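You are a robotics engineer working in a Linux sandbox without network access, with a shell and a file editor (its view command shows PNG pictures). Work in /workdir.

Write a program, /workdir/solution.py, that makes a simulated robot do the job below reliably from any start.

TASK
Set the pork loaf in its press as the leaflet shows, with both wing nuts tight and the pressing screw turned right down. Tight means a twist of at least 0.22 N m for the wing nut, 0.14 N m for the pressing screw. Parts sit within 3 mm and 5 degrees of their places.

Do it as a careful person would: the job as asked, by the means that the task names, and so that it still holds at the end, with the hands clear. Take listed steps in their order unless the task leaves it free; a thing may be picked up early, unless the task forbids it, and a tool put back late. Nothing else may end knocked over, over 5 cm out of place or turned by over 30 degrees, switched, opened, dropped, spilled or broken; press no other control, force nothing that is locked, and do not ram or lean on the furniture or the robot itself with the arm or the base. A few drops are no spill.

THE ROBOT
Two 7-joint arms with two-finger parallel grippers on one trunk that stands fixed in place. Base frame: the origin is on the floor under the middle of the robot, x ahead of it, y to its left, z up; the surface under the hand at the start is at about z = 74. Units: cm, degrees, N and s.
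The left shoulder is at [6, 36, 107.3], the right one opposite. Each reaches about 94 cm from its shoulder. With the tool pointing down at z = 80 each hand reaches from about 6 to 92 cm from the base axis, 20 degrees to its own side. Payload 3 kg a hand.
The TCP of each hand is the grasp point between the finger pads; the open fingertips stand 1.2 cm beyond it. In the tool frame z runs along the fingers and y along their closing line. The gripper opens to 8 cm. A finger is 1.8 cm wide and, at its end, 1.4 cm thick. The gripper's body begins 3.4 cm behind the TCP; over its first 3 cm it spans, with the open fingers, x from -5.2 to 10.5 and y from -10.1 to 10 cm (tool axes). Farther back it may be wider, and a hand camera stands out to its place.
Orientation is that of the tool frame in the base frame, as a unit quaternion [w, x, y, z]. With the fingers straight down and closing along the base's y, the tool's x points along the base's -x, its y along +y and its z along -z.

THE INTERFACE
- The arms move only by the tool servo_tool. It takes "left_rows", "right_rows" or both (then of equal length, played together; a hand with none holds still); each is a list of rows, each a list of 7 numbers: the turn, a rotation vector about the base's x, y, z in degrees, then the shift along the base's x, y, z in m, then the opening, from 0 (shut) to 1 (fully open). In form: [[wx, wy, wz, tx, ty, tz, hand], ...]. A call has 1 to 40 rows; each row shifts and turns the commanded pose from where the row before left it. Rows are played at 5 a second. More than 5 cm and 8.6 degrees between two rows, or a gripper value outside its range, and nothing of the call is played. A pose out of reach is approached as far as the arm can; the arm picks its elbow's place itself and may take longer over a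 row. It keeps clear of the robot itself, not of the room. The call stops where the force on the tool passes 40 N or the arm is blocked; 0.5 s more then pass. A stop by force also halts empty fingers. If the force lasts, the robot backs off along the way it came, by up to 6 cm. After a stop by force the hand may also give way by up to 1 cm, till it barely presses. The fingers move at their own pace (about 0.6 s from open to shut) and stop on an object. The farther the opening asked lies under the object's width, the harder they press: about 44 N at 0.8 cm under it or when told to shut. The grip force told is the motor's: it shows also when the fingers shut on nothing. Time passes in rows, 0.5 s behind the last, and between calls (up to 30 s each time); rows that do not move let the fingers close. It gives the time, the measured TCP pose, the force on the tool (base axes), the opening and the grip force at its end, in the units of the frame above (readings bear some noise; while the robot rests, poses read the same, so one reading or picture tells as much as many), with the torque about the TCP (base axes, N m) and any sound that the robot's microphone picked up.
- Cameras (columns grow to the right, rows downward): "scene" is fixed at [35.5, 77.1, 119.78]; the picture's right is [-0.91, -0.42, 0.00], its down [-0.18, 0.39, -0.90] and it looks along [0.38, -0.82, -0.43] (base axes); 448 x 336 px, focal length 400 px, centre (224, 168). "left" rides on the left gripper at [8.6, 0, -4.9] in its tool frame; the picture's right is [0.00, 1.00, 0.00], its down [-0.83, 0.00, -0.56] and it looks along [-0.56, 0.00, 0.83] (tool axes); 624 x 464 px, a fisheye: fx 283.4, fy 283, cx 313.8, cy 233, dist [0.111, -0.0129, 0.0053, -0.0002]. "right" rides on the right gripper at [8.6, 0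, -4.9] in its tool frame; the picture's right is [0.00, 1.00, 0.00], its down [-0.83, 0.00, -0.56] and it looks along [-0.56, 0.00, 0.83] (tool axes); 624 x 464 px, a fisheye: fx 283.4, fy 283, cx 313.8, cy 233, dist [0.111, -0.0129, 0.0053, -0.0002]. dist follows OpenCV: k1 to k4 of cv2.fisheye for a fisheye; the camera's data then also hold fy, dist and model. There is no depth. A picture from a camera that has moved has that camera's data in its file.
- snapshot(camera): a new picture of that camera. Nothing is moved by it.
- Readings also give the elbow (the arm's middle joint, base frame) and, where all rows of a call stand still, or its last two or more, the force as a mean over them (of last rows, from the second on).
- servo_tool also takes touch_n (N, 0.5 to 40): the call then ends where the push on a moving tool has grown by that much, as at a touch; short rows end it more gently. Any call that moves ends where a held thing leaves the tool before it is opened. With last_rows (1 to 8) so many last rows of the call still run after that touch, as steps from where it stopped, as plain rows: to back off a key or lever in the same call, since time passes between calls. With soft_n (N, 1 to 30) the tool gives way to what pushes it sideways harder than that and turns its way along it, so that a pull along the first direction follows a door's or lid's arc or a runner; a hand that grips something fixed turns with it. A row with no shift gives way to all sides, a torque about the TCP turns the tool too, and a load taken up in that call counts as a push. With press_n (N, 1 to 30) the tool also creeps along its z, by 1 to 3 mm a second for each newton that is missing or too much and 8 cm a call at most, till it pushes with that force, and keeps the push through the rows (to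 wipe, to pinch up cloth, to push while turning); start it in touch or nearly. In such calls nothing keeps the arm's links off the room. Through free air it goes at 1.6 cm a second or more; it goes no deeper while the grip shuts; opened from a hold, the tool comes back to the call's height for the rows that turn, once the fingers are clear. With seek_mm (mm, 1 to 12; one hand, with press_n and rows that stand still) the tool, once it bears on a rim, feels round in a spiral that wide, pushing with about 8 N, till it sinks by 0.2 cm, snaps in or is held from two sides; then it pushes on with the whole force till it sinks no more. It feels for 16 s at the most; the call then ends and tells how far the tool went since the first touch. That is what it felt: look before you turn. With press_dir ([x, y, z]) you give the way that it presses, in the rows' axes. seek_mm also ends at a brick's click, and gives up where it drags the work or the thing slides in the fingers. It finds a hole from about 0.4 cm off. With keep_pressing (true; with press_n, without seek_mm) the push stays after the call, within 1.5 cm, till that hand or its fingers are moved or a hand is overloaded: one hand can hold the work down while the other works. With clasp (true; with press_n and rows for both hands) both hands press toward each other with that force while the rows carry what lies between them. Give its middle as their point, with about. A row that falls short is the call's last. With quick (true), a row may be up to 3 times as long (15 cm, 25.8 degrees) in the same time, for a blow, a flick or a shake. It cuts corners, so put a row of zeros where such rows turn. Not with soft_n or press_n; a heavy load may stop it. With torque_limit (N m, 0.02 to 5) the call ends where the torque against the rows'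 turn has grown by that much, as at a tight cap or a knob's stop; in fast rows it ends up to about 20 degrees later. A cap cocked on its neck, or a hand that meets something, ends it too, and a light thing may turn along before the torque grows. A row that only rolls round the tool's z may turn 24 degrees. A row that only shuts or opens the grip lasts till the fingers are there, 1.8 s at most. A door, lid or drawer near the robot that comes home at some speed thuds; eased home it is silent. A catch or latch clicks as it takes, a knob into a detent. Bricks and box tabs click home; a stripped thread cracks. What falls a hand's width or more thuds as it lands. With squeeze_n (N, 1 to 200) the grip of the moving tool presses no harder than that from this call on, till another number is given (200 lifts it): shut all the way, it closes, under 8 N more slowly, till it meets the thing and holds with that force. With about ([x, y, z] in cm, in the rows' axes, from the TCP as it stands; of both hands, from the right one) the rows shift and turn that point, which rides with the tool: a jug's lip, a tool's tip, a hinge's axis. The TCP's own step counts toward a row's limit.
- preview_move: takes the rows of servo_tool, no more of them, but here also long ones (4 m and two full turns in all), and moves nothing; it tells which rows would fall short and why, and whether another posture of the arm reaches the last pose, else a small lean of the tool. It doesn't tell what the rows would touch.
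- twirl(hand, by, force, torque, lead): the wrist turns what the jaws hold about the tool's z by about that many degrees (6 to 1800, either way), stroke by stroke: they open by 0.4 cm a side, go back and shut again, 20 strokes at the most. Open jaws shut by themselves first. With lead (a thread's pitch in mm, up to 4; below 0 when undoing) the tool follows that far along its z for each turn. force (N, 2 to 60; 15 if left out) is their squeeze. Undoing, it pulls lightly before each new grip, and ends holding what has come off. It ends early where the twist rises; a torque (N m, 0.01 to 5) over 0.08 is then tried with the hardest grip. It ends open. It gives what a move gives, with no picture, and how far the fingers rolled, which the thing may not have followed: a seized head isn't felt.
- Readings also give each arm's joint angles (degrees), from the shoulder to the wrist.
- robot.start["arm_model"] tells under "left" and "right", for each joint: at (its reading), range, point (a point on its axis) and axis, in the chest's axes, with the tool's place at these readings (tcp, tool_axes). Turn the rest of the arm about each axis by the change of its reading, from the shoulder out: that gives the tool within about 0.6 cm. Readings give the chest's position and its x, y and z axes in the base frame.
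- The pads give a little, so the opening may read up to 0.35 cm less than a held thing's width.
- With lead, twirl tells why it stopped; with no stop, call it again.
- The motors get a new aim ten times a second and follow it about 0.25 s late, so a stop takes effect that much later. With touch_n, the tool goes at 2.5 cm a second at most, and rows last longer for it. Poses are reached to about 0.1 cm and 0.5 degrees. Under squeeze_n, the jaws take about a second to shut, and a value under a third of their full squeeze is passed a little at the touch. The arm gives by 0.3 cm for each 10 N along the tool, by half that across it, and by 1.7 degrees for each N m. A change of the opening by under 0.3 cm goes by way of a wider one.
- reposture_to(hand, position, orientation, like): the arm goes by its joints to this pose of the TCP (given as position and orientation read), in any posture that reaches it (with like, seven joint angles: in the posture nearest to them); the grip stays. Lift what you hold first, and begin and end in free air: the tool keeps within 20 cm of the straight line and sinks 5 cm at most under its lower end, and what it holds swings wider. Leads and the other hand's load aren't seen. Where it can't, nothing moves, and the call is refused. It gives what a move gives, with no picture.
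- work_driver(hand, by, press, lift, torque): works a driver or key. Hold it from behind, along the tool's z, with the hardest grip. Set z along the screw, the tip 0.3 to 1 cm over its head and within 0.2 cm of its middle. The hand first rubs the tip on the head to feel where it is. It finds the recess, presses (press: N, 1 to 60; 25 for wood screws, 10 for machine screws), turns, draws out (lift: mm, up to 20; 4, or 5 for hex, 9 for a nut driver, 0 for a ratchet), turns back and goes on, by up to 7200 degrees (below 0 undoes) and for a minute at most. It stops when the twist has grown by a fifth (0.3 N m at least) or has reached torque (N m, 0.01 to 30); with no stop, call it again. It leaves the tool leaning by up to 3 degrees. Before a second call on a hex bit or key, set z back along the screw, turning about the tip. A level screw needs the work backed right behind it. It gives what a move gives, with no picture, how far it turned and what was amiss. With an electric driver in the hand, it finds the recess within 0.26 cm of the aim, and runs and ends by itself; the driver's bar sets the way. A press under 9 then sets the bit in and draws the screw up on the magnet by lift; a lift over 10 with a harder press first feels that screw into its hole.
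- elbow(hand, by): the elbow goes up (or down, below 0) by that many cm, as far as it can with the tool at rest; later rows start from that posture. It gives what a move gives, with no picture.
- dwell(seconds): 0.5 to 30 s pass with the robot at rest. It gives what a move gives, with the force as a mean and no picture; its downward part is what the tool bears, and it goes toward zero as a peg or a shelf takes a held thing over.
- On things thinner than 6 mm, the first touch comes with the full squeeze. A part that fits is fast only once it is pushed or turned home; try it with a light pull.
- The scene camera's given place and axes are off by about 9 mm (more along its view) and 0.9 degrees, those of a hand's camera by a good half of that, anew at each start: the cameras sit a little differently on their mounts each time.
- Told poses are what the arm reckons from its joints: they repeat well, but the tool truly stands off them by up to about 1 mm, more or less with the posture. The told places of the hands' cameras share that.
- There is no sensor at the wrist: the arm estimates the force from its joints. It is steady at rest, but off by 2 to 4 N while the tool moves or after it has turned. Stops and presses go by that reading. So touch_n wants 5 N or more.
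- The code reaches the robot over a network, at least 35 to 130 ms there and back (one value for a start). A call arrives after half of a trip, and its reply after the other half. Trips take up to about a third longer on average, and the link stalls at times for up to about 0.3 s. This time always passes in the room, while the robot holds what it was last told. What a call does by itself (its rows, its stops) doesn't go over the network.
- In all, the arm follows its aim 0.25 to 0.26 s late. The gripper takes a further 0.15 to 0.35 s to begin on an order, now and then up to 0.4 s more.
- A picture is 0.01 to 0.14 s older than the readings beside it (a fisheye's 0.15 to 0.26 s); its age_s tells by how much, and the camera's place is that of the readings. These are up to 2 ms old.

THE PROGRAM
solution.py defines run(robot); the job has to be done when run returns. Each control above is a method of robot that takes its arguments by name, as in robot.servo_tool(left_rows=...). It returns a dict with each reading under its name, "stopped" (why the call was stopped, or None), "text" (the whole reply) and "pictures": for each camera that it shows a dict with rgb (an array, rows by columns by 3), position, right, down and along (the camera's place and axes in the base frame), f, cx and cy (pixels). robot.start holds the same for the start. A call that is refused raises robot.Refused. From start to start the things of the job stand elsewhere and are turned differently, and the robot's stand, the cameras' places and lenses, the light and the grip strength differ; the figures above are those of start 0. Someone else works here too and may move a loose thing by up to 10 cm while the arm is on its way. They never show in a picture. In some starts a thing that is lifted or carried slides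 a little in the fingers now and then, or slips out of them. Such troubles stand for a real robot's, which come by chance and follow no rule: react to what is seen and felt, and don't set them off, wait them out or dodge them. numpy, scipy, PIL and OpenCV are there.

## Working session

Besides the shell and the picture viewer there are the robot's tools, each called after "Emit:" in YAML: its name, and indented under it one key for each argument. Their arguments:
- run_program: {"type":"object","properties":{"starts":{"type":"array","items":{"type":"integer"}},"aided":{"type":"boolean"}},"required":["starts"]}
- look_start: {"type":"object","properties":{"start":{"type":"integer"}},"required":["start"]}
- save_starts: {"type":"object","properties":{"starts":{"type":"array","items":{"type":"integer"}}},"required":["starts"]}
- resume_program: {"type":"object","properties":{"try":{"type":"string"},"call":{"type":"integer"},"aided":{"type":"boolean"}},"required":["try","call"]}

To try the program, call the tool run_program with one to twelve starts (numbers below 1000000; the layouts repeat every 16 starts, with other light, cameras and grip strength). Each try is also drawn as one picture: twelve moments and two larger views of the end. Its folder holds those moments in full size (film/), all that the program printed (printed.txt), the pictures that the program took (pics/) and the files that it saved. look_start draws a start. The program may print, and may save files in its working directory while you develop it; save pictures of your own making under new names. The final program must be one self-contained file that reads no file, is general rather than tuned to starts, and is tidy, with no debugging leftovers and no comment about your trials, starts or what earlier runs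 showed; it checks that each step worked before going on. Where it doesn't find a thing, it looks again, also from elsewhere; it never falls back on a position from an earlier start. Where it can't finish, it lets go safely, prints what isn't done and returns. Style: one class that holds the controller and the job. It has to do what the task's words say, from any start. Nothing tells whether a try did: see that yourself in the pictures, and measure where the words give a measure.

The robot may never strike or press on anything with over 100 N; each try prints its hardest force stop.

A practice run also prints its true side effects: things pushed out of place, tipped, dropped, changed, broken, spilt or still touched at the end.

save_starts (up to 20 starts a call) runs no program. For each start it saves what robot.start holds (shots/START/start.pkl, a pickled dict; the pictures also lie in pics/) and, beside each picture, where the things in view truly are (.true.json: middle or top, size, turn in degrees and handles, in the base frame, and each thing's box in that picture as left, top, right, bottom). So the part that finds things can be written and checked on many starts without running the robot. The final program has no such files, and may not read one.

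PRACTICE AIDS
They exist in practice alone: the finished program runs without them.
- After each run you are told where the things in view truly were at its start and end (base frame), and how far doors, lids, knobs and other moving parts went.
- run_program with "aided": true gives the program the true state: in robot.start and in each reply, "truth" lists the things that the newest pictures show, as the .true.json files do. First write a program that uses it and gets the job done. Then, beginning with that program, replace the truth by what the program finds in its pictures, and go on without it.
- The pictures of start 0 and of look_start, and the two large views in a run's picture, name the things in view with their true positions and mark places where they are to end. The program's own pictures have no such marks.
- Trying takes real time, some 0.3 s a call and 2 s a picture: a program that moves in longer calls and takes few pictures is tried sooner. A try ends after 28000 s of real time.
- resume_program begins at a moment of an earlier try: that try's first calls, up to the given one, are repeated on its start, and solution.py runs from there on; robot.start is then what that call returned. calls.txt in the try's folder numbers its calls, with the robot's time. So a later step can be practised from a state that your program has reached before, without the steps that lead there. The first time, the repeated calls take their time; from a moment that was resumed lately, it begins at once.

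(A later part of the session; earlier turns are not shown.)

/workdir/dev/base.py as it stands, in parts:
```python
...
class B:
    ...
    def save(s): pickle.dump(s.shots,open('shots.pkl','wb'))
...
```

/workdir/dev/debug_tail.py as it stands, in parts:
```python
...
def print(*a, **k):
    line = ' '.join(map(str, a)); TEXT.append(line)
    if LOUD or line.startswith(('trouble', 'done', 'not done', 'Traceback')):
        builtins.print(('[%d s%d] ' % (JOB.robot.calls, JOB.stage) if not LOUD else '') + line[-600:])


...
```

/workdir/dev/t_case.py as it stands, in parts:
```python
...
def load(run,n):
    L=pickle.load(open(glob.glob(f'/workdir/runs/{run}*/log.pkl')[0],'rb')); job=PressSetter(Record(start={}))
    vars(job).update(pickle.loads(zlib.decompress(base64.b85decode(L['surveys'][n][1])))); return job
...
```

View /workdir/runs/035_start54/film.png

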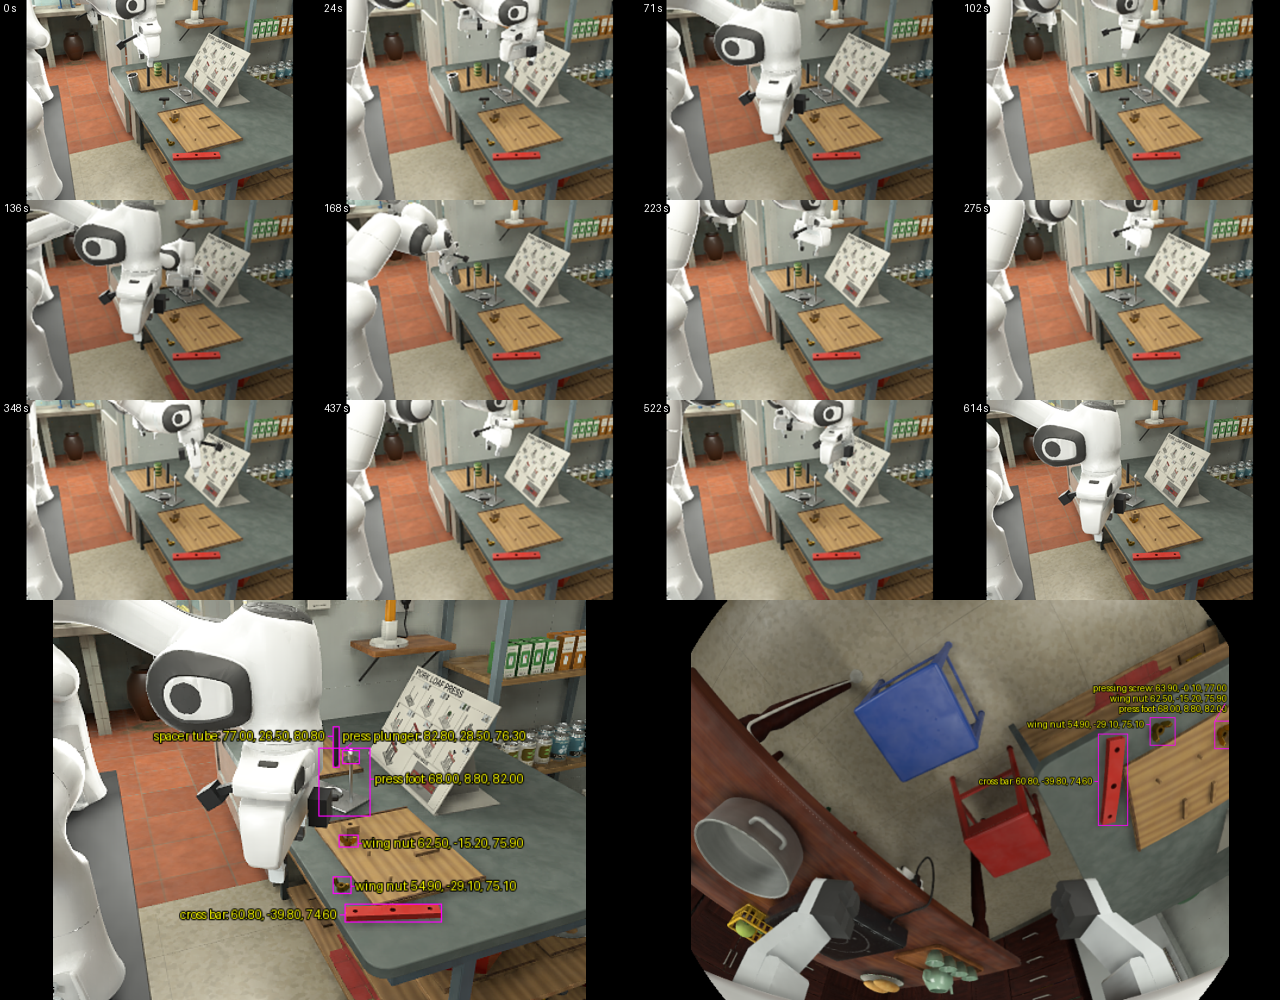

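```bash
cd /workdir && cat src/50_job.py
```

```text
# ---------------------------------------------------------------- the job

# The leaflet's steps: the part, what it goes on, where on that it comes to rest when it is put
# on, and how deep it goes in for that.
STEPS = [Record(name=name, host=host, seat=np.array([x, 0, z]), depth=mouth - z)
         for name, host, x, z, mouth in [
             ("mould", "foot", 0, PLATE, RING_TOP),
             ("loaf", "mould", 0, 0, 9.0),
             ("plunger", "mould", 0, 7.8, 9.0),
             *[("tube", "foot", x, PLATE, ROD_TOP) for x in RODS],
             ("bar", "foot", 0, TUBE_TOP, ROD_TOP),
             *[("nut", "foot", x, BAR_TOP + 0.75, ROD_TOP) for x in RODS],
             ("screw", "foot", 0, BAR_TOP - 1.5, BAR_TOP)]]
# Threaded parts: the pitch, their height on the foot when right down, the tool's pose on them for
# turning, the width gripped, the opening that clears them, the turn per row when nearly down, the
# turn of a stroke once they are down, and the twist to be reached (N m).
THREADS = dict(
    nut=Record(pitch=0.125, home=BAR_TOP, hold=tool_pose((0, 0, 1.75)), width=1.7, opening=5.6,
               pace=6.0, nudge=6.0, twist=0.33),
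    screw=Record(pitch=0.15, home=BAR_TOP - 2.4, hold=tool_pose((0, 0, 5.9)), width=1.4,
                 opening=6.6, pace=2.5, nudge=2.5, twist=0.3))
# Tool poses of the survey, for the right hand and mirrored for the left: x, |y|, z, yaw, pitch.
SURVEY = [(56, 40, 104, 0, 10), (72, 44, 102, 0, 15), (72, 36, 103, 90, -10),
          (68, 26, 104, 140, 10), (68, 24, 104, 45, 20), (70, 24, 104, -75, 0)]
PARKED = (36, 56, 104, -34, 0)          # out of the other arm's way
FINISHED = (44, 28, 108, 0, 0)          # clear of the press and the table


def station(hand, x, y, z, yaw, pitch):
    return tool_pose((x, y * SIDE[hand], z), -yaw * SIDE[hand], pitch)


class Trouble(Exception):
    """A step did not work out."""


class PressSetter:
    """Finds the parts and puts the press together, step by step."""

    def __init__(self, robot):
        self.robot = robot
        self.state = dict(robot.start)
        self.opening = dict.fromkeys(HANDS, 8.0)
        self.mounts, self.tints = {}, {}
        self.table, self.inside = 74.0, None
        names = ["board", "board", "leaflet", "foot", "bar", "loaf", "tube", "tube", "nut", "nut",
                 "screw", "plunger", "mould"]
        self.things = [Record(name=name, frame=None, score=0.0, misses=0, step=None)
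                       for name in names]
        self.foot = self.named("foot")[0]
        self.fixtures = []
        self.hand = None            # the hand that is at work
        self.held = None            # the part in it, with its pose in the tool frame
        self.step = None            # the step that is being done
        self.surveys = 0
        self.doubts = 0             # looks that found fault since anything last went well

    # ------------------------------------------------------------ moving

    def tool(self, hand=None):
        hand = hand or self.hand
        w, x, y, z = self.state[hand + "_orientation"]
        return pose(self.state[hand + "_position"], Rotation.from_quat([x, y, z, w]).as_matrix())

    def reading(self, name):
        return self.state[f"{self.hand}_{name}"]

    def play(self, steps, rest=0, **options):
        """Play each hand's turns and shifts; gives why the robot stopped short, or None."""
        count = max(len(own) for own in steps.values()) + rest
        rows = {hand + "_rows": [[*map(float, step), self.opening[hand] / 8]
                                 for step in [*own, *np.zeros((count - len(own), 6))]]
                for hand, own in steps.items()}
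        for first in range(0, count, 40):
            self.state = self.robot.servo_tool(
                **{name: own[first:first + 40] for name, own in rows.items()}, **options)
            if self.state["stopped"]:
                return self.state["stopped"]
        return None

    def follow(self, paths, stride, rest=2):
        """Take the hands along paths of tool poses through free air."""
        stopped = self.play({hand: steps_along(path, stride) for hand, path in paths.items()}, rest)
        if stopped:
            raise Trouble(f"the arm was stopped: {stopped}")
        for hand, path in paths.items():
            error = inverse(path[-1]) @ self.tool(hand)
            if np.linalg.norm(error[:3, 3]) > 1 or np.linalg.norm(turn_of(error[:3, :3])) > 4:
                raise Trouble(f"the {hand} arm did not get where it was sent")

    def move(self, goal, stride=1.5, rest=2):
        self.follow({self.hand: np.array([self.tool(), goal])}, stride, rest)

    def feel(self, goal, force=7.0, stride=0.4):
        """Go straight toward the goal until something is touched; gives the distance left."""
        steps = steps_along(np.array([self.tool(), goal]), stride, 3.0)
        self.play({self.hand: steps}, touch_n=force)
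        self.check_grip()
        return np.linalg.norm(self.tool()[:3, 3] - goal[:3, 3])

    def lift(self, height):
        """Raise the held part; tells whether it came. One that is caught stays where it was."""
        start = self.tool()
        if self.feel(raised(start, height), 15.0, 0.3) < 0.5:
            return True
        self.move(start, 0.3)
        return False

    def open_to(self, width):
        self.opening[self.hand] = min(8.0, width)
        self.play({self.hand: np.zeros((1, 6))})
        return self.reading("gripper_width")

    def check_grip(self):
        """Make sure that what is held is still there; in a rough grip it may settle."""
        if self.held:
            width = self.reading("gripper_width")
            if width < (0.7 if self.held.grip.rough else self.held.width - 0.5):
                raise Trouble(f"the {self.held.thing.name} has slipped from the fingers")

    def travel(self, goal):
        """Up, over everything on the way, and down to the goal."""
        start, maps = self.tool(), self.maps(self.held and self.held.thing)
        path = route(self.hand, start, goal)
        opening = round(self.opening[self.hand], 1)
        points = [palm_points(), finger_points(8.0), finger_points(opening)]
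        if self.held:
            points.append(carried(self.held.pose, kinds()[self.held.thing.name].body.points))
        points = np.vstack(points).astype(np.float32)
        heights = maps.widened[-1]
        if np.linalg.norm((goal - start)[:2, 3]) > 10:
            heights = np.maximum(heights, self.loose_top())
        margin = 2 + (self.held.doubt if self.held else 0)
        lack = np.maximum(margin - headroom(heights, path, points),
                          1 - arm_headroom(maps, self.hand, path))
        path = within_reach(self.hand, arched(path, lack))
        self.follow({self.hand: np.array([start, *path, goal])}, 3.0 if self.held else 4.0)
        self.lift_elbow(self.hand)

    def lift_elbow(self, hand):
        """Bring the elbow back up; the shoulder winds itself round a little on every trip."""
        for _ in range(3):
            if abs(self.state[hand + "_joint angles"][2]) > 24:
                self.state = self.robot.elbow(hand=hand, by=10)

    def loose_top(self):
        """The top of the highest loose part, which someone may have put anywhere meanwhile."""
        sizes = [np.ptp(carried(part.frame, kinds()[part.name].body.corners)[:, 2])
                 for part in self.loose() if part.name != "tube"]
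        return self.table + BOARD + max(sizes, default=0.0)

    def park(self):
        if self.hand:
            self.travel(station(self.hand, *PARKED))
        self.hand = None

    def use(self, hand):
        if self.hand != hand:
            self.park()
        self.hand = hand

    def withdraw(self, tool, by):
        """The pose this far back from a grip, as nearly upward as the fingers' flats allow."""
        return shifted(tool, by * unit([0, 0, 1] - tool[:3, 1] * tool[2, 1]))

    # ------------------------------------------------------------ looking

    def named(self, name):
        return [thing for thing in self.things if thing.name == name]

    def loose(self):
        """The parts that are known to lie about: neither on the press nor in the hand."""
        return [thing for thing in self.things
                if thing.name in SLIDE and thing.frame is not None and not thing.step
                and not (self.held and self.held.thing is thing)]

    def mounted(self):
        """The parts that are on the press."""
        return [thing for thing in self.things if thing.step]

    def bodies(self, *without):
        """Shapes and poses of the things whose place is known."""
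        return [(kinds()[thing.name].bulk, thing.frame) for thing in self.things + self.fixtures
                if thing.frame is not None and not any(thing is other for other in without)]

    def hiders(self, *without):
        """What may hide a thing from the cameras."""
        return self.bodies(*without, *self.named("board"))

    def maps(self, without=None, foot_frame=None):
        bodies = self.bodies(without, self.foot)
        if without is not self.foot:
            frame = self.foot.frame if foot_frame is None else foot_frame
            bodies.append((kinds()["foot"].bulk, frame))
        return obstacles(bodies, self.table, grid(0.5)[self.inside > 0][:, 1].max() + 1)

    def look(self, hand=None):
        hand = hand or self.hand
        picture = self.robot.snapshot(camera=hand)["pictures"][hand]
        view = make_view(picture, hand, self.tool(hand), self.state[hand + "_gripper_width"])
        if self.mounts:
            correct_view(view, self.mounts[hand])
            paint(view, self.tints[hand])
        return view

    def sweep(self):
        """Pictures of the table from all round, each time from somewhat different places."""
        back, turn = [(0, 0), (4, -22), (2, 18)][self.surveys % 3]
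        self.surveys += 1
        self.park()

        def go(**stations):
            self.follow({hand: route(hand, self.tool(hand), station(hand, *place))
                         for hand, place in stations.items()}, 4.5)
            for hand in HANDS:
                self.lift_elbow(hand)

        views = []
        self.opening = dict.fromkeys(HANDS, 8.0)
        for x, y, z, yaw, pitch in SURVEY:
            go(**dict.fromkeys(HANDS, (x - back, y, z, yaw + turn, pitch)))
            views += [self.look(hand) for hand in HANDS]
        for hand, other in (HANDS, HANDS[::-1]):
            go(**{hand: (66 - back, 5, 105, turn, 10), other: PARKED})
            views.append(self.look(hand))
            self.hand = hand
        return views

    def calibrate(self, views):
        self.mounts = mounting_errors(views)
        for view in views:
            correct_view(view, self.mounts[view.hand])
        for hand in HANDS:
            self.tints[hand] = table_tint([view for view in views if view.hand == hand], self.table)
        for view in views:
            paint(view, self.tints[view.hand])
        self.inside = table_top(views, self.table)

    def settled(self, name, frame):
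        """A fitted pose, made exactly upright and put on its support where it nearly is."""
        frame = max(twins(name, frame),
                    key=lambda twin: (round(twin[2, 2], 2), twin[:3, 0] @ frame[:3, 0]))
        lean = angle_between(frame[:3, 2], [0, 0, 1])
        if lean > (1.5 if name == "bar" else 6):
            return frame
        middle = kinds()[name].body.middle
        rotation = swing(frame[:3, 2], [0, 0, 1]) @ frame[:3, :3]
        frame = pose(carried(frame, middle) - rotation @ middle, rotation)
        for level in (self.table, self.table + BOARD):
            if abs(frame[2, 3] - level) < 0.25:
                frame[2, 3] = level
        return frame

    def update(self, thing, frame):
        """Note a thing's new pose; what is on the press goes with its foot."""
        frame = self.settled(thing.name, frame)
        if thing is self.foot and thing.frame is not None:
            frame = max(spun(frame, 180), key=lambda twin: twin[:3, 0] @ thing.frame[:3, 0])
            frame[2, 3] = self.table
            for part in self.mounted():
                part.frame = frame @ inverse(thing.frame) @ part.frame
        thing.frame = frame

    def model(self, thing):
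        """The shape to fit for a thing, and what may hide it; the foot has its tubes and bar on."""
        own = [part for part in self.mounted()
               if thing is self.foot and part.name in ("tube", "bar")]
        body = joined([(kinds()[part.name].body, inverse(thing.frame) @ part.frame)
                       for part in [thing, *own]])
        return body, self.hiders(thing, self.held and self.held.thing, *own)

    def recheck(self, thing, views):
        """Fit a thing anew where it was; tells whether it is still there."""
        body, others = self.model(thing)
        near = nearest_views(views, carried(thing.frame, body.middle * [1, 1, 0.3]), 7)
        found = fit(body, thing.frame, near, leeway([0.2] * 3, [2] * 3), others)
        there = found.score > max(SURE, 0.75 * thing.score)
        if there:
            self.update(thing, found.frame)
        return there

    def floor_for(self, thing, tumbled_off):
        """Maps of the height that a thing may stand at, and of where there is room for it."""
        def heights(things):
            return height_map([(kinds()[other.name].bulk, other.frame) for other in things
                               if other.frame is not None and other is not thing], self.table, 0.5)

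        ground = np.minimum(heights(self.named("board")), self.table + BOARD)
        if thing.name == "board":
            taken = ndimage.binary_dilation(ground > self.table, iterations=16)
            return ground, (self.inside > 0) & ~taken
        if tumbled_off:
            ground = np.maximum(ground, np.minimum(heights([self.foot]), self.table + PLATE))
        tops = heights([other for other in self.things if other.name != "board"
                        and not (thing is self.foot and other.step)])
        taken = ndimage.binary_dilation(tops > ground + 0.8 * tumbled_off)
        return ground, (self.inside > 0) & ~taken

    def find(self, thing, views):
        """Search the views for a thing; a part that got lost may also lean or be on the press."""
        kind, astray = kinds()[thing.name], self.surveys > 1 and thing.name in SLIDE
        aside = self.mounted() if thing is self.foot else [self.foot] if astray else []
        fits = [search(kind, kind.rests + (tumbled(thing.name) if astray else []), views,
                       *self.floor_for(thing, astray), self.hiders(thing, *aside))]
        if astray and self.step and self.step.name == thing.name:
            rises = np.r_[np.arange(0, self.step.depth - 0.5, 1.5), self.step.depth]
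            seats = spun(self.seat_of(self.step), 30)[:6 if thing.name in THREADS else 1]
            fits += [refit(kind, raised(seat, rise), views, self.hiders(thing), 0.3)
< truncated lines 311-511 >
...  # lined up, the bar hides the whole press from the camera
            inward = np.sign(lookout[:3, 1] @ -posture(self.hand, lookout).outward) or 1
            lookout = shifted(lookout, 4.5 * inward * lookout[:3, 1])
        self.travel(lookout)
        aim = self.aim(step)

        def seated():
            return pose(aim.point, aim.turn @ spot.frame[:3, :3])

        def tool_at(height):
            return raised(seated(), height) @ inverse(self.held.pose)

        def height():
            return (self.tool() @ self.held.pose)[2, 3] - aim.point[2]

        for attempt in range(4):
            self.move(tool_at(depth + 0.9), 1.0)
            aim = self.aim(step, aim)
            rise = (self.best_spot([make_place(seated()[None], 0, place.slide)]) or spot).rise
            goal, enough = rise or -0.7, rise + (0.45 * depth if name in THREADS else 0.3)
            entry = max(goal, depth - 1.8)
            self.move(tool_at(depth + 0.35), 0.3, rest=0)
            for seeks in range(5):
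                if height() > entry + 0.1:
                    self.feel(raised(self.tool(), entry - height()), 8.0, 0.2)
                if goal + 0.1 < height() < entry + 0.2 and entry > goal:
                    self.feel(raised(self.tool(), goal - height()), 10.0, 0.5)
                if height() < enough:
                    if rise and height() < rise - 0.1:
                        self.move(raised(self.tool(), rise - height()), 0.3)
                    return Record(frame=seated(), opening=spot.opening)
                if seeks == 4 or not (self.seek(3 + attempt) or height() < enough):
                    break
            if not self.lift(depth + 0.9 - height()):
                return Record(frame=self.tool() @ self.held.pose, opening=spot.opening)
            aim = self.aim(step, aim)
        raise Trouble(f"the {name} does not go in")

    def seek(self, reach):
        """Feel round with the held part, this many mm wide; tells whether it sank."""
        before = self.tool()[2, 3]
        self.play({self.hand: np.zeros((1, 6))}, press_n=9, seek_mm=reach, press_dir=[0, 0, -1])
        self.check_grip()
        return self.tool()[2, 3] < before - 0.2

    def sits(self, step, frame, seat):
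        """Whether a part in this pose is on the seat of its step."""
        error, loose = inverse(seat) @ nearest_twin(step.name, frame, seat), step.name in THREADS
        return (np.linalg.norm(error[:2, 3]) < 0.45 and -0.45 - 0.6 * loose < error[2, 3] < 0.45
                and angle_between(error[:3, 2], [0, 0, 1]) < (10 if loose else 5)
                and (step.name != "bar" or error[0, 0] > 0.998))

    def check_seated(self, thing, step):
        """Look whether a part that was let go sits on its seat."""
        view, host = self.look(), self.named(step.host)[0]
        found = self.fit_in(view, thing, leeway([0.15, 0.15, 0.15], [1.5, 1.5, 2]))
        under = self.fit_in(view, host, leeway([0.15, 0.15, 0.06], [0.3, 0.3, 0.6]))
        if found.score < 0.25 or not self.sits(step, found.frame, under.frame @ pose(step.seat)):
            raise Trouble(f"the {thing.name} is not seen to sit where it should")
        if host is self.foot:
            self.update(host, under.frame)

    def note_mounted(self, thing, step):
        seat = self.seat_of(step)
        if thing.name in THREADS:
            seat = pose([*seat[:2, 3], thing.frame[2, 3]], about_z(heading(thing.frame[:3, 0])))
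        thing.frame, thing.step = seat, step

    def install(self, step):
        """Bring a part to its seat, by way of stopovers where one grip cannot do it."""
        name, seat, self.step = step.name, self.seat_of(step), step
        place = make_place(spun(seat, 180 if name == "bar" else 10), step.depth, SLIDE[name], True)
        for _ in range(5):
            loose = [thing for thing in self.loose() if thing.name == name]
            for thing in loose:
                if self.sits(step, thing.frame, seat):
                    return self.note_mounted(thing, step)
            plans = [(plan_carry(self.maps(thing), self.inside, name, thing.frame, place), thing)
                     for thing in loose]
            plans = [(carry, thing) for carry, thing in plans if carry]
            if not plans:
                for thing in loose[:1]:
                    self.shove(thing)
                raise Trouble(f"no {name} was seen that a hand could take")
            carry, thing = min(plans, key=lambda plan: (not plan[0].place.final, plan[0].cost))
            self.pick(thing, carry)
            if not carry.place.final:
                self.put_down([carry.place])
                continue
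            spot = self.insert(step, place)
            self.let_go(spot.opening, spot.frame)
            self.check_seated(thing, step)
            return self.note_mounted(thing, step)
        raise Trouble(f"the {name} could not be brought into a good grip")

    def slide_foot(self):
        """Slide the foot by its ring to where both arms can work on it, if that is worth while."""
        drag = plan_drag(self.maps, self.inside, self.foot, self.loose())
        if drag:
            self.use(drag.hand)
            self.opening[self.hand] = 8.0
            self.travel(raised(self.foot.frame @ drag.hold, ROD_TOP + 1))
            self.update(self.foot, self.confirm(self.foot))
            tool = self.foot.frame @ drag.hold
            self.move(raised(tool, ROD_TOP), rest=0)
            self.feel(raised(tool, 1.5), 10.0, 0.5)
            self.move(raised(tool, 1.2))
            if self.feel(raised(tool, -1.0), stride=0.15) > 1.3:
                raise Trouble("the hand met something on its way down to the foot's ring")
            self.move(raised(self.tool(), 0.17), rest=1)
            if abs(self.open_to(0) - 6.95) > 0.4:
                raise Trouble("the fingers did not get hold of the foot's ring")
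            hold = inverse(self.foot.frame) @ self.tool()
            path = slid(self.foot.frame, np.outer(np.linspace(0, 1, 12), drag.move)) @ hold
            stopped = self.play({self.hand: steps_along(path, 0.6, 3.0)}, rest=2)
            self.update(self.foot, self.tool() @ inverse(hold))
            self.open_to(8.0)
            self.move(raised(self.tool(), ROD_TOP + 1), 2.0)
            if stopped:
                raise Trouble(f"the foot did not slide: {stopped}")
            self.update(self.foot, self.confirm(self.foot))
        if shortfall(self.foot.frame[None])[0] > 200:
            raise Trouble("the foot stands too far away to turn the nuts")

    # ------------------------------------------------------------ threads

    def roll(self, angle, stride, sink=0.0, **options):
        """Roll the upright tool by an angle; gives the angle rolled, and why it stopped short."""
        start, count = self.tool(), int(abs(angle) / stride) + 1
        steps = np.tile([0, 0, angle / count, 0, 0, -sink / count / 100], (count, 1))
        stopped = self.play({self.hand: steps}, **options)
        turn = heading(self.tool()[:3, 0]) - heading(start[:3, 0])
        return angle / 2 + wrapped(turn - angle / 2), stopped

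    def approach_thread(self, thing):
        """Bring an upright hand over a threaded part, the present one if it can turn it well."""
        thread, maps = THREADS[thing.name], self.maps(thing)
        sweep = spun(thing.frame, 15) @ thread.hold
        costs = {}
        for hand in HANDS:
            tools = sweep[abs(posture(hand, sweep).twist + 45) < 110]
            worst = (crowding(maps, hand, tools, thread.opening) + strain(hand, tools)).max()
            costs[hand] = worst + 3 * (hand != self.hand)
        self.use(min(costs, key=costs.get))
        if costs[self.hand] == np.inf:
            raise Trouble(f"no hand has room to turn the {thing.name}")
        frames = spun(thing.frame, 180)
        thing.frame = frames[abs(self.stroke_left(frames @ thread.hold) - 110).argmin()]
        self.opening[self.hand] = thread.opening
        self.travel(raised(thing.frame @ thread.hold, 3.5))

    def stroke_left(self, tools):
        """How far the wrist can go on doing up from these poses, within its middle half turn."""
        return 90 + SIDE[self.hand] * (posture(self.hand, tools).twist + 45)

    def sight_thread(self, thing):
        """Find from above how a threaded part stands; tells whether it is turned as was thought."""
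        view = self.look()
        found = self.fit_in(view, self.foot, leeway([0.2, 0.2, 0.05], [0.2, 0.2, 2]))
        if found.score < 0.3:
            raise Trouble("the press is not seen where it was")
        self.update(self.foot, found.frame)
        fits = [self.fit_in(view, thing, leeway([0.15] * 3, [0.5, 0.5, 8]), start=frame)
                for frame in spun(thing.frame, 30)[:6]]
        found = max(fits, key=lambda found: found.score + 0.03 * (found is fits[0]))
        if found.score < 0.3:
            raise Trouble(f"the {thing.name} is not seen on its thread")
        before, thing.frame = thing.frame, self.settled(thing.name, found.frame)
        thing.frame[:2, 3] = (thing.frame + self.seat_of(thing.step))[:2, 3] / 2
        return angle_between(before[:3, 0], thing.frame[:3, 0]) < 20

    def height_left(self, thing):
        """How far a threaded part has still to go down."""
        return thing.frame[2, 3] - self.table - THREADS[thing.name].home

    def stroke(self, thing, angle, pace, limit):
        """Grip a threaded part, do it up by an angle and let go.

        Gives the twist that it took at the end, and whether the stroke was cut short. The wrist's
        reading has an offset that wanders, so the twist is its drop as the fingers open.
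        """
        thread = THREADS[thing.name]
        if not -0.35 < self.open_to(0) - thread.width < 0.9:
            raise Trouble(f"the fingers did not get hold of the {thing.name}")
        start = self.tool()
        sink = thread.pitch * angle / 360
        turn, stopped = self.roll(-angle, pace, sink, rest=2, torque_limit=limit)
        if turn < -150:
            middle = (start[:2, 3] + self.tool()[:2, 3]) / 2
            thing.frame[:2, 3] += 0.6 * (middle - thing.frame[:2, 3])
        thing.frame = screwed(thing.frame, -turn, thread.pitch)
        thing.frame[2, 3] -= min(0, self.height_left(thing))
        loaded = self.reading("wrist_torque")[2]
        self.open_to(thread.opening)
        return loaded - self.reading("wrist_torque")[2], bool(stopped)

    def tighten(self, thing):
        """Do a part up, in shorter and slower strokes as it comes down, till it takes its twist."""
        thread, twists, resists, turned = THREADS[thing.name], [0.0], False, 0
        while min(twists[-3:]) < thread.twist and min(twists[-2:]) < 1.5 * thread.twist:
            if self.stroke_left(self.tool()) < (-35 if resists else 10):
                thing.frame = thing.frame @ pose(rotation=about_z(180))
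                self.roll(180, 23)
                self.move(thing.frame @ thread.hold, rest=0)
                turned += 180
            if turned > 3600 or len(twists) > 120:
                raise Trouble(f"the {thing.name} does not get tight")
            room = self.stroke_left(self.tool())
            if resists:
                twist, stopped = self.stroke(thing, thread.nudge, thread.pace, 0.9)
            elif self.height_left(thing) < 0.25:
                twist, stopped = self.stroke(thing, min(room, 48), thread.pace, 0.35)
            else:
                twist, stopped = self.stroke(thing, room, 15, 0.6)
            twists.append(0.9 if stopped and resists else twist)
            resists = stopped or twist > 0.17

    def turn_home(self, step):
        """Turn a threaded part down until it is tight, and look whether it is right down."""
        thing = next(thing for thing in self.things if thing.step is step)
        self.approach_thread(thing)
        if not self.sight_thread(thing):
            self.approach_thread(thing)
        if self.feel(thing.frame @ THREADS[thing.name].hold) > 0.3:
            raise Trouble(f"the hand met something on its way down to the {thing.name}")
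        self.tighten(thing)
        self.move(raised(self.tool(), 4), 1.0)
        self.sight_thread(thing)
        if self.height_left(thing) > 0.28:
            raise Trouble(f"the {thing.name} is tight before it is down")

    # ------------------------------------------------------------ the whole job

    def clear_hand(self):
        """Put down what the hand still holds, so that it stays if that can be, and get clear."""
        if self.held:
            self.held.width = self.reading("gripper_width")
        if self.held and self.held.width > 0.6 and self.lift(2):
            self.measure_hold(self.look())
            self.put_down()
        elif self.hand:
            self.held = None
            self.open_to(max(self.opening[self.hand], self.reading("gripper_width") + 1.2))
            self.move(self.withdraw(self.tool(), 4), 1.0)

    def lower_load(self):
        """Lower what the hand still holds until it rests on whatever is below."""
        if self.held:
            self.held = None
            self.feel(raised(self.tool(), self.table + 2 - self.tool()[2, 3]))

    def persist(self, action, *arguments):
        """Do a step; after trouble, clear the hand, look the table over and try again."""
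        for attempt in range(9):
            try:
                if attempt or not self.surveys:
                    self.clear_hand()
                    self.survey()
                action(*arguments)
                self.doubts = 0
                return
            except (Trouble, self.robot.Refused) as trouble:
                print("trouble:", trouble)
        raise Trouble("it went wrong too often")

    def stand_back(self):
        self.park()
        for hand in HANDS:
            self.hand = hand
            self.travel(station(hand, *FINISHED))

    def give_up(self, jobs):
        """Leave the hands empty and clear, and tell what is not done."""
        for action in (self.clear_hand, self.lower_load, self.clear_hand, self.park):
            try:
                action()
            except (Trouble, self.robot.Refused) as trouble:
                print("trouble:", trouble)
        print("not done:", "; ".join(label for label, *_ in jobs))

    def run(self):
        jobs = [("bring the press foot within reach", self.slide_foot)]
        for step in STEPS:
            jobs.append((f"put the {step.name} in place", self.install, step))
            if step.name in THREADS:
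                jobs.append((f"tighten the {step.name}", self.turn_home, step))
        jobs.append(("move the hands clear", self.stand_back))
        for number, (_, *job) in enumerate(jobs):
            try:
                self.persist(*job)
            except Trouble:
                return self.give_up(jobs[number:])
        print("done: the loaf is in the press, and the nuts and the screw are tight")


def run(robot):
    PressSetter(robot).run()
```

```bash
cd /workdir && ls runs/035_start54/film; ls runs/035_start54/pics | grep png | sed -n 32,48p; sed -n 311,511p src/50_job.py
```

```text
00_0s.png
01_24s.png
02_71s.png
03_102s.png
04_136s.png
05_168s.png
06_223s.png
07_275s.png
08_348s.png
09_437s.png
10_522s.png
11_614s.png
067_left.png
081_left.png
085_right.png
097_left.png
098_right.png
100_left.png
101_right.png
103_left.png
105_right.png
107_left.png
108_right.png
110_left.png
111_right.png
114_left.png
115_right.png
117_left.png
119_right.png
                     for rise in rises for seat in seats]
        found = max(filter(None, fits), key=lambda found: found.score + 0.3 * found.colour,
                    default=None)
        if not found or found.score < (SURE if thing.misses < 2 else SURE - 0.06):
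            return False
        if thing is self.foot and thing.frame is None:
            self.level_table(found.frame)
        thing.score = found.score
        self.update(thing, found.frame)
        return True

    def mount_rack(self, views):
        """Find which board carries the rack, and which way round."""
        frames = [twin for board in self.named("board") if board.frame is not None
                  for twin in twins("board", board.frame)]
        scores = [fit(kinds()["rack"].body, frame, views, leeway([0.1] * 3, [0.1] * 3)).score
                  for frame in frames]
        self.fixtures = [thing for thing in self.fixtures if thing.name != "rack"]
        if frames:
            self.fixtures.append(Record(name="rack", frame=frames[np.argmax(scores)]))

    def survey(self):
        """Look the whole table over and note where everything is."""
        views = self.sweep()
        if not self.mounts:
            self.calibrate(views)
        lost = [thing for thing in self.things
                if not thing.step and (thing.frame is None or not self.recheck(thing, views))]
        for thing in lost:
            if thing is not self.foot:
                thing.frame = None
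        for thing in lost:
            thing.misses = 0 if self.find(thing, views) else thing.misses + 1
        self.mount_rack(views)
        missing = [thing.name for thing in lost if 0 < thing.misses < 3]
        if missing or self.foot.frame is None:
            raise Trouble(f"not found: {', '.join(missing) or 'foot'}")

    def level_table(self, foot_frame):
        """Take the table's height from the large things that lie flat on it."""
        flat = [thing for thing in self.things if thing.frame is not None]
        boards = [thing.frame[2, 3] for thing in flat if thing.name == "board"]
        self.table = float(np.mean([foot_frame[2, 3]] * 2 + boards))
        for thing in flat:
            thing.frame[2, 3] = self.table

    def fit_in(self, view, thing, spread, pivot=None, start=None):
        """Fit a thing to one close view, with the held part and the other things in the way."""
        body, others = self.model(thing)
        if self.held:
            others.append((kinds()[self.held.thing.name].bulk, view.tool @ self.held.pose))
        return fit(body, thing.frame if start is None else start, [view], spread, others, pivot)

    def confirm(self, thing):
        """Check from close by that a thing and its neighbours are as known; gives its fine pose."""
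        view, enough = self.look(), max(0.12, SURE - 0.04 - 0.15 * self.doubts)
        lean = 0.3 if thing.frame[2, 2] > 0.9999 else 1.5
        found = self.fit_in(view, thing, leeway([0.3, 0.3, 0.07], [lean, lean, 3]))
        moved = found.score < enough or np.linalg.norm((found.frame - thing.frame)[:3, 3]) > 0.9
        for other in [] if self.doubts else self.loose():
            if other is not thing and np.linalg.norm((other.frame - thing.frame)[:2, 3]) < 16:
                edges = outline(kinds()[other.name].body, other.frame, view, self.hiders(other))[0]
                if len(edges) > 60:
                    moved |= self.fit_in(view, other, leeway([0.25] * 3, [2] * 3)).score < 0.25
        if moved:
            self.doubts += 1
            raise Trouble(f"things near the {thing.name} are not where they were")
        return found.frame

    def measure_hold(self, view):
        """Find how the held part sits in the fingers, where it may slide; tells if it was seen.

        If it is not seen, it may have swung down; doubt is how much lower it may then hang.
        """
        held, axes = self.held, view.tool[:3, :3]
        body, frame = kinds()[held.thing.name].body, view.tool @ held.pose
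        down = unit(axes[:, 1] * axes[2, 1] - [0, 0, 1])

        def fitted(slip, skew, drop=0.0, aside=0.0, tilt=0.0):
            step = np.r_[drop * down + aside * np.cross(axes[:, 1], down), tilt * axes[:, 1]]
            spread, pivot = leeway([slip, 0.05, slip], [skew, 12 * slip, 1], axes), view.tool[:3, 3]
            return fit(body, nudged(frame, pivot, step), [view], spread, pivot=pivot)

        found, skew = fitted(0.12, 0.6), 12 if held.grip.skew or held.grip.rough else 1
        fits = [fitted(0.5, skew, drop) for drop in (0, 0.8, 1.6)]
        if max(other.score for other in [found, *fits]) < HELD_WELL:
            fits += [fitted(0.5, skew, *start) for start in itertools.product(
                (-0.8, 0, 0.8, 1.6, 2.4), (-0.9, 0, 0.9), (-14, 0, 14))]
        found = max([found, *fits], key=lambda other: other.score + 0.04 * (other is found))
        held.doubt = 0 if found.score > SURE else 1.5 * body.radius
        if not held.doubt:
            held.pose = inverse(view.tool) @ found.frame
        return not held.doubt

    # ------------------------------------------------------------ handling parts

    def pick(self, thing, carry):
        """Look at a part from close by, grip it and lift it off its support."""
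        grip, body = carry.grip, kinds()[thing.name].body
        self.use(carry.hand)
        self.opening[self.hand] = min(8.0, grip.opening)
        height = max(3.5, carried(thing.frame, body.corners)[:, 2].max() + 3.5 - carry.tool[2, 3])
        self.travel(self.withdraw(carry.tool, height))
        before = thing.frame
        thing.frame = self.refined(thing, self.confirm(thing))
        tool = thing.frame @ inverse(before) @ carry.tool
        self.move(self.withdraw(tool, height - 1.5), rest=0)
        if self.feel(raised(tool, -0.2 * grip.rough)) > 0.3 + 0.2 * grip.rough:
            raise Trouble(f"the hand met something on its way down to the {thing.name}")
        gripped = nearest_twin(thing.name, thing.frame, tool @ inverse(grip.tool))
        hold = inverse(self.tool()) @ gripped @ grip.tool @ inverse(grip.shut)
        width = self.open_to(0)
        least = 0.7 if grip.rough else grip.width - 0.5
        if not least < width < grip.width + (0.6 if grip.skew else 0.3):
            raise Trouble(f"the fingers did not get hold of the {thing.name}")
        hold[1, 3] -= carried(hold, grip.shut[:3, 3])[1]
        self.held = Record(thing=thing, pose=hold, width=width, grip=grip, doubt=0)
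        if thing.name == "tube" and thing.frame[2, 2] > 0.9:
            self.fixtures.append(Record(name="peg", frame=thing.frame))
        if not self.lift(4):
            raise Trouble(f"the {thing.name} is caught fast")
        if grip.skew or grip.rough:
            self.measure_hold(self.look())

    def shove(self, thing):
        """Draw a part that no grip reaches into the open, with the fingertips pressed on it."""
        shove = plan_shove(self.maps(thing), self.inside, thing.name, thing.frame)
        if shove:
            self.use(shove.hand)
            self.opening[self.hand] = 0.0
            self.travel(raised(shove.tool, 4))
            self.confirm(thing)
            if 0.2 < self.feel(raised(shove.tool, -0.9)) < 1.5:
                start = raised(self.tool(), -0.45)
                path = np.array([self.tool(), start, shifted(start, shove.shift)])
                self.play({self.hand: steps_along(path, 0.4)}, rest=1)
            self.move(raised(self.tool(), 4), 1.0)

    def refined(self, thing, frame):
        """The fitted pose, kept upright if the thing was taken to stand upright."""
        return self.settled(thing.name, frame) if thing.frame[2, 2] > 0.9999 else frame

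    def let_go(self, opening, frame):
        """Open the fingers on a part that is to stay in this pose, and draw the hand clear."""
        thing, self.held = self.held.thing, None
        thing.frame = frame
        self.open_to(opening)
        top = carried(frame, kinds()[thing.name].body.corners)[:, 2].max()
        self.move(self.withdraw(self.tool(), max(4, top + 3.5 - self.tool()[2, 3])), 1.0)

    def best_spot(self, places):
        """The best pose for the held part among these places, or None if the hand reaches none."""
        maps = self.maps(self.held.thing)
        spots = [best_place(maps, self.hand, place, inverse(self.held.pose), self.held.width)
                 for place in places]
        return min((spot for spot in spots if spot.cost < np.inf), key=lambda spot: spot.cost,
                   default=None)

    def put_down(self, places=()):
        """Put the held part down at one of these places, else wherever and however it can stay."""
        thing, spot = self.held.thing, self.best_spot(places)
        for ways in (STOPOVERS[thing.name], [((self.tool() @ self.held.pose)[:3, :3], 6)]):
            spot = spot or self.best_spot(
                stopovers(self.maps(thing), self.inside, thing.name, ways))
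        if not spot:
            raise Trouble(f"the {thing.name} cannot be put down as it is held")
        self.travel(raised(spot.frame @ inverse(self.held.pose), 4 + self.held.doubt))
        seen = self.measure_hold(self.look()) and not self.held.grip.rough
        tool = raised(spot.frame @ inverse(self.held.pose), spot.rise - 0.2)
        self.move(raised(tool, 1.5 if seen else self.tool()[2, 3] - tool[2, 3]), rest=0)
        if self.feel(tool if seen else raised(tool, -2)) > 0.8 and seen:
            self.fixtures.append(Record(name="peg", frame=pose(spot.frame[:3, 3])))
            raise Trouble(f"something is in the way of the {thing.name}")
        self.let_go(spot.opening, self.settled(thing.name, spot.rest))

    def seat_of(self, step):
        return self.named(step.host)[0].frame @ pose(step.seat)

    def aim(self, step, before=None):
        """Look at the held part and its host; gives the seat's pose, as before if it is hidden."""
        view, host, mouth = self.look(), self.named(step.host)[0], step.seat + [0, 0, step.depth]
        if not self.measure_hold(view):
            raise Trouble(f"the {step.name} is not seen well in the fingers")
        found = self.fit_in(view, host, leeway([0.2, 0.2, 0.06], [0.3, 0.3, 0.6]),
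                            carried(host.frame, mouth))
        if before and found.count < 0.45 * before.count:
            return before
        if found.score < 0.3:
            raise Trouble(f"the {host.name} is not seen where it was")
        turn = wrapped(heading(found.frame[:3, 0]) - heading(host.frame[:3, 0]))
        return Record(point=carried(found.frame, mouth) - [0, 0, step.depth], turn=about_z(turn),
                      count=found.count)

    def insert(self, step, place):
        """Line the held part up over its seat and lower it in, feeling round where it catches."""
        name, depth = self.held.thing.name, place.depth
        spot = self.best_spot([place])
        if not spot:
            raise Trouble(f"the {name} cannot be put in as it is held")
        lookout = raised(spot.frame @ inverse(self.held.pose), depth + 3)
        if name == "bar":               # lined up, the bar hides the whole press from the camera
```

```bash
cd /workdir && ls runs/035_start54/pics | grep png | sed -n 22,33p; python - <<'E'
from PIL import Image
import glob
d='runs/035_start54/'
fs=sorted(glob.glob(d+'pics/0[5-8]*png'))
print(fs)
E
```

```text
044_left.png
045_right.png
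048_left.png
049_right.png
051_left.png
052_right.png
055_left.png
056_right.png
059_left.png
063_right.png
067_left.png
081_left.png
['runs/035_start54/pics/051_left.png', 'runs/035_start54/pics/052_right.png', 'runs/035_start54/pics/055_left.png', 'runs/035_start54/pics/056_right.png', 'runs/035_start54/pics/059_left.png', 'runs/035_start54/pics/063_right.png', 'runs/035_start54/pics/067_left.png', 'runs/035_start54/pics/081_left.png', 'runs/035_start54/pics/085_right.png']
```

```bash
cd /workdir && python - <<'E'
from PIL import Image
import json
d='runs/035_start54/'
fs=['pics/055_left','pics/056_right','pics/059_left','pics/063_right','pics/067_left']
ims=[Image.open(d+f+'.png').convert('RGB') for f in fs]+[Image.open(d+'film/05_168s.png').convert('RGB').resize((624,464))]
for f in fs:
    j=json.load(open(d+f+'.json')); print(f,{k:j[k] for k in j if k in('position','t','age_s')})
W=Image.new('RGB',(624*3,464*2))
for i,im in enumerate(ims): W.paste(im,(624*(i%3),464*(i//3)))
W.save('/tmp/m.png')
E
ls runs/035_start54/pics | wc -l; grep -c snapshot runs/035_start54/calls.txt
```

```text
pics/055_left {'position': [66.91, 15.44, 108.86], 'age_s': 0.2}
pics/056_right {'position': [67.03, -15.32, 108.92], 'age_s': 0.178}
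pics/059_left {'position': [54.97, 2.08, 111.19], 'age_s': 0.196}
pics/063_right {'position': [54.98, -2.1, 111.41], 'age_s': 0.168}
pics/067_left {'position': [83.42, 16.77, 98.37], 'age_s': 0.226}
292
143
```

View /tmp/m.png

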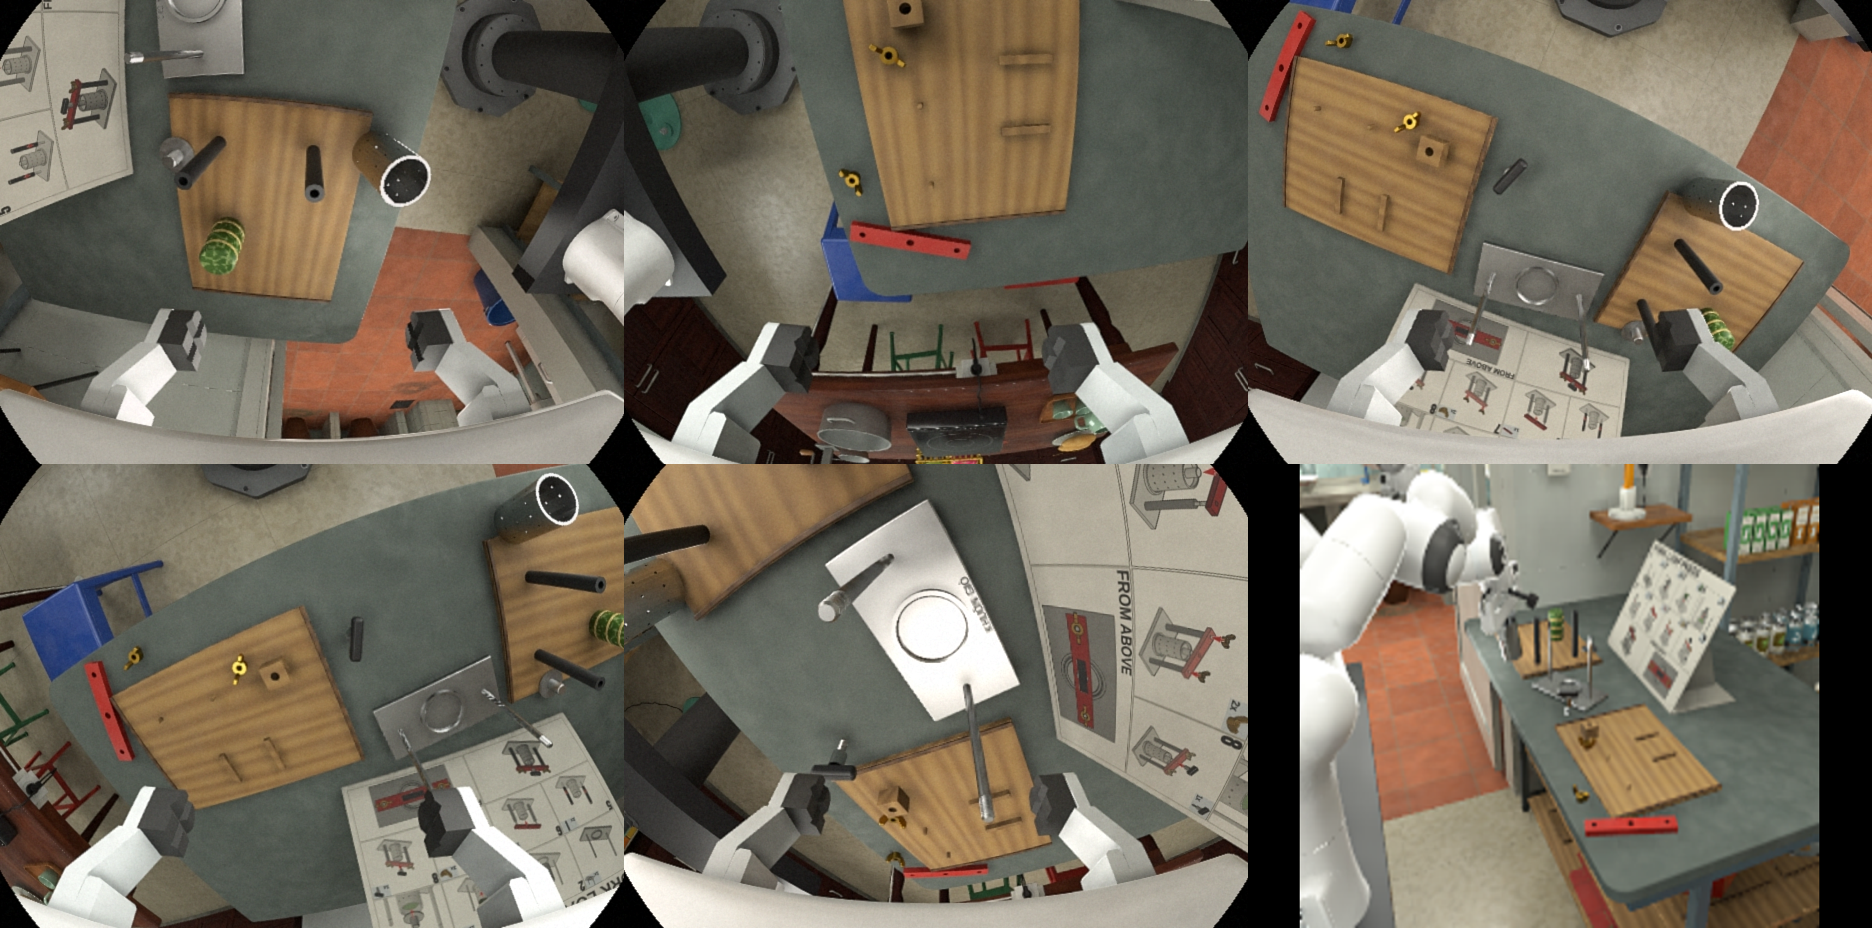

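```bash
cd /workdir && cat > solution.py <<'E'
def run(robot):
    s = robot.start
    for k in ("t","right_position","right_orientation","right_gripper_width","right_grasp_force","right_wrist_force","stopped"):
        print(k, s.get(k))
    print([ (t.get('name'), t.get('middle')) for t in s.get('truth',[]) if 'mould' in t.get('name','')])
    for i in range(2):
        r = robot.snapshot(camera="scene"); 
        print([ (t.get('name'), t.get('middle')) for t in r.get('truth',[]) if 'mould' in t.get('name','')])
    r = robot.snapshot(camera="right")
    print([ (t.get('name'), t.get('middle')) for t in r.get('truth',[]) if 'mould' in t.get('name','')])
E
```

```text
(no output)
```

Emit:
resume_program:
  try: "035_start54"
  call: 72
  aided: true

```text
start 54: the program ran to its end; ended at 168 s after 3 calls; force stops 0; side effects: gio mould is still touched; picture: runs/036_start54/film.png
truly, at the start (base frame, cm): press foot middle [79.8, 8.9, 82.0], turned 95.0 degrees; steel mould middle [56.5, 25.6, 79.0], turned 165.0 degrees; wrapped pork loaf middle [75.9, 39.6, 78.7], turned 81.0 degrees; press plunger middle [82.8, 28.5, 76.3], turned -90.0 degrees; cross bar middle [60.8, -39.8, 74.6], turned -19.0 degrees; spacer tube middle [65.0, 26.5, 80.8], turned -90.0 degrees; spacer tube middle [77.0, 26.5, 80.8], turned -90.0 degrees; wing nut middle [62.5, -15.2, 75.9], turned 142.0 degrees; wing nut middle [54.9, -29.1, 75.1], turned -63.0 degrees; pressing screw middle [63.9, -0.1, 77.0], turned -23.0 degrees; bamboo board middle [71.0, -21.0, 75.7], turned -90.0 degrees
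truly, at the end (base frame, cm): press foot middle [68.0, 8.8, 82.0], turned 117.0 degrees; steel mould middle [56.5, 25.5, 83.0], turned 165.0 degrees; wrapped pork loaf middle [75.9, 39.6, 78.7], turned 81.0 degrees; press plunger middle [82.8, 28.5, 76.3], turned -90.0 degrees; cross bar middle [60.8, -39.8, 74.6], turned -19.0 degrees; spacer tube middle [65.0, 26.5, 80.8], turned -90.0 degrees; spacer tube middle [77.0, 26.5, 80.8], turned -90.0 degrees; wing nut middle [62.5, -15.2, 75.9], turned 142.0 degrees; wing nut middle [54.9, -29.1, 75.1], turned -63.0 degrees; pressing screw middle [63.9, -0.1, 77.0], turned -23.0 degrees; bamboo board middle [71.0, 37.0, 75.9], turned -90.0 degrees; leaflet middle [98.8, 10.3, 87.3], turned -93.0 degrees
t 167.5
right_position [55.93, 25.52, 85.86]
right_orientation [-0.035, 0.935, -0.34, 0.093]
right_gripper_width 5.64
right_grasp_force 21.2
right_wrist_force [0.2, 0.2, -2.1]
stopped None
[('steel mould', None)]
[('steel mould', None)]
[('steel mould', None)]
[('steel mould', None)]
```

Emit:
resume_program:
  try: "035_start54"
  call: 73
  aided: true

```text
start 54: the program ran to its end; ended at 171 s after 3 calls; force stops 0; side effects: gio mould on the floor; picture: runs/037_start54/film.png
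truly, at the start (base frame, cm): press foot middle [79.8, 8.9, 82.0], turned 95.0 degrees; steel mould middle [56.5, 25.6, 79.0], turned 165.0 degrees; wrapped pork loaf middle [75.9, 39.6, 78.7], turned 81.0 degrees; press plunger middle [82.8, 28.5, 76.3], turned -90.0 degrees; cross bar middle [60.8, -39.8, 74.6], turned -19.0 degrees; spacer tube middle [65.0, 26.5, 80.8], turned -90.0 degrees; spacer tube middle [77.0, 26.5, 80.8], turned -90.0 degrees; wing nut middle [62.5, -15.2, 75.9], turned 142.0 degrees; wing nut middle [54.9, -29.1, 75.1], turned -63.0 degrees; pressing screw middle [63.9, -0.1, 77.0], turned -23.0 degrees; bamboo board middle [71.0, -21.0, 75.7], turned -90.0 degrees
truly, at the end (base frame, cm): press foot middle [68.0, 8.8, 82.0], turned 117.0 degrees; steel mould middle [-31.3, 51.6, 3.1], turned 29.0 degrees; wrapped pork loaf middle [75.9, 39.6, 78.7], turned 81.0 degrees; press plunger middle [82.8, 28.5, 76.3], turned -90.0 degrees; cross bar middle [60.8, -39.8, 74.6], turned -19.0 degrees; spacer tube middle [65.0, 26.5, 80.8], turned -90.0 degrees; spacer tube middle [77.0, 26.5, 80.8], turned -90.0 degrees; wing nut middle [62.5, -15.2, 75.9], turned 142.0 degrees; wing nut middle [54.9, -29.1, 75.1], turned -63.0 degrees; pressing screw middle [63.9, -0.1, 77.0], turned -23.0 degrees; bamboo board middle [71.0, 37.0, 75.9], turned -90.0 degrees; leaflet middle [98.8, 10.3, 87.3], turned -93.0 degrees
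t 170.2
right_position [62.53, 16.39, 99.41]
right_orientation [-0.028, 0.798, -0.601, 0.038]
right_gripper_width 0.0
right_grasp_force 16.7
right_wrist_force [1.5, -4.5, -0.9]
stopped stopped in row 10 (right hand): the held thing left the tool; the commanded pose is now the measured one
[('steel mould', None)]
[('steel mould', None)]
[('steel mould', None)]
[('steel mould', None)]
```

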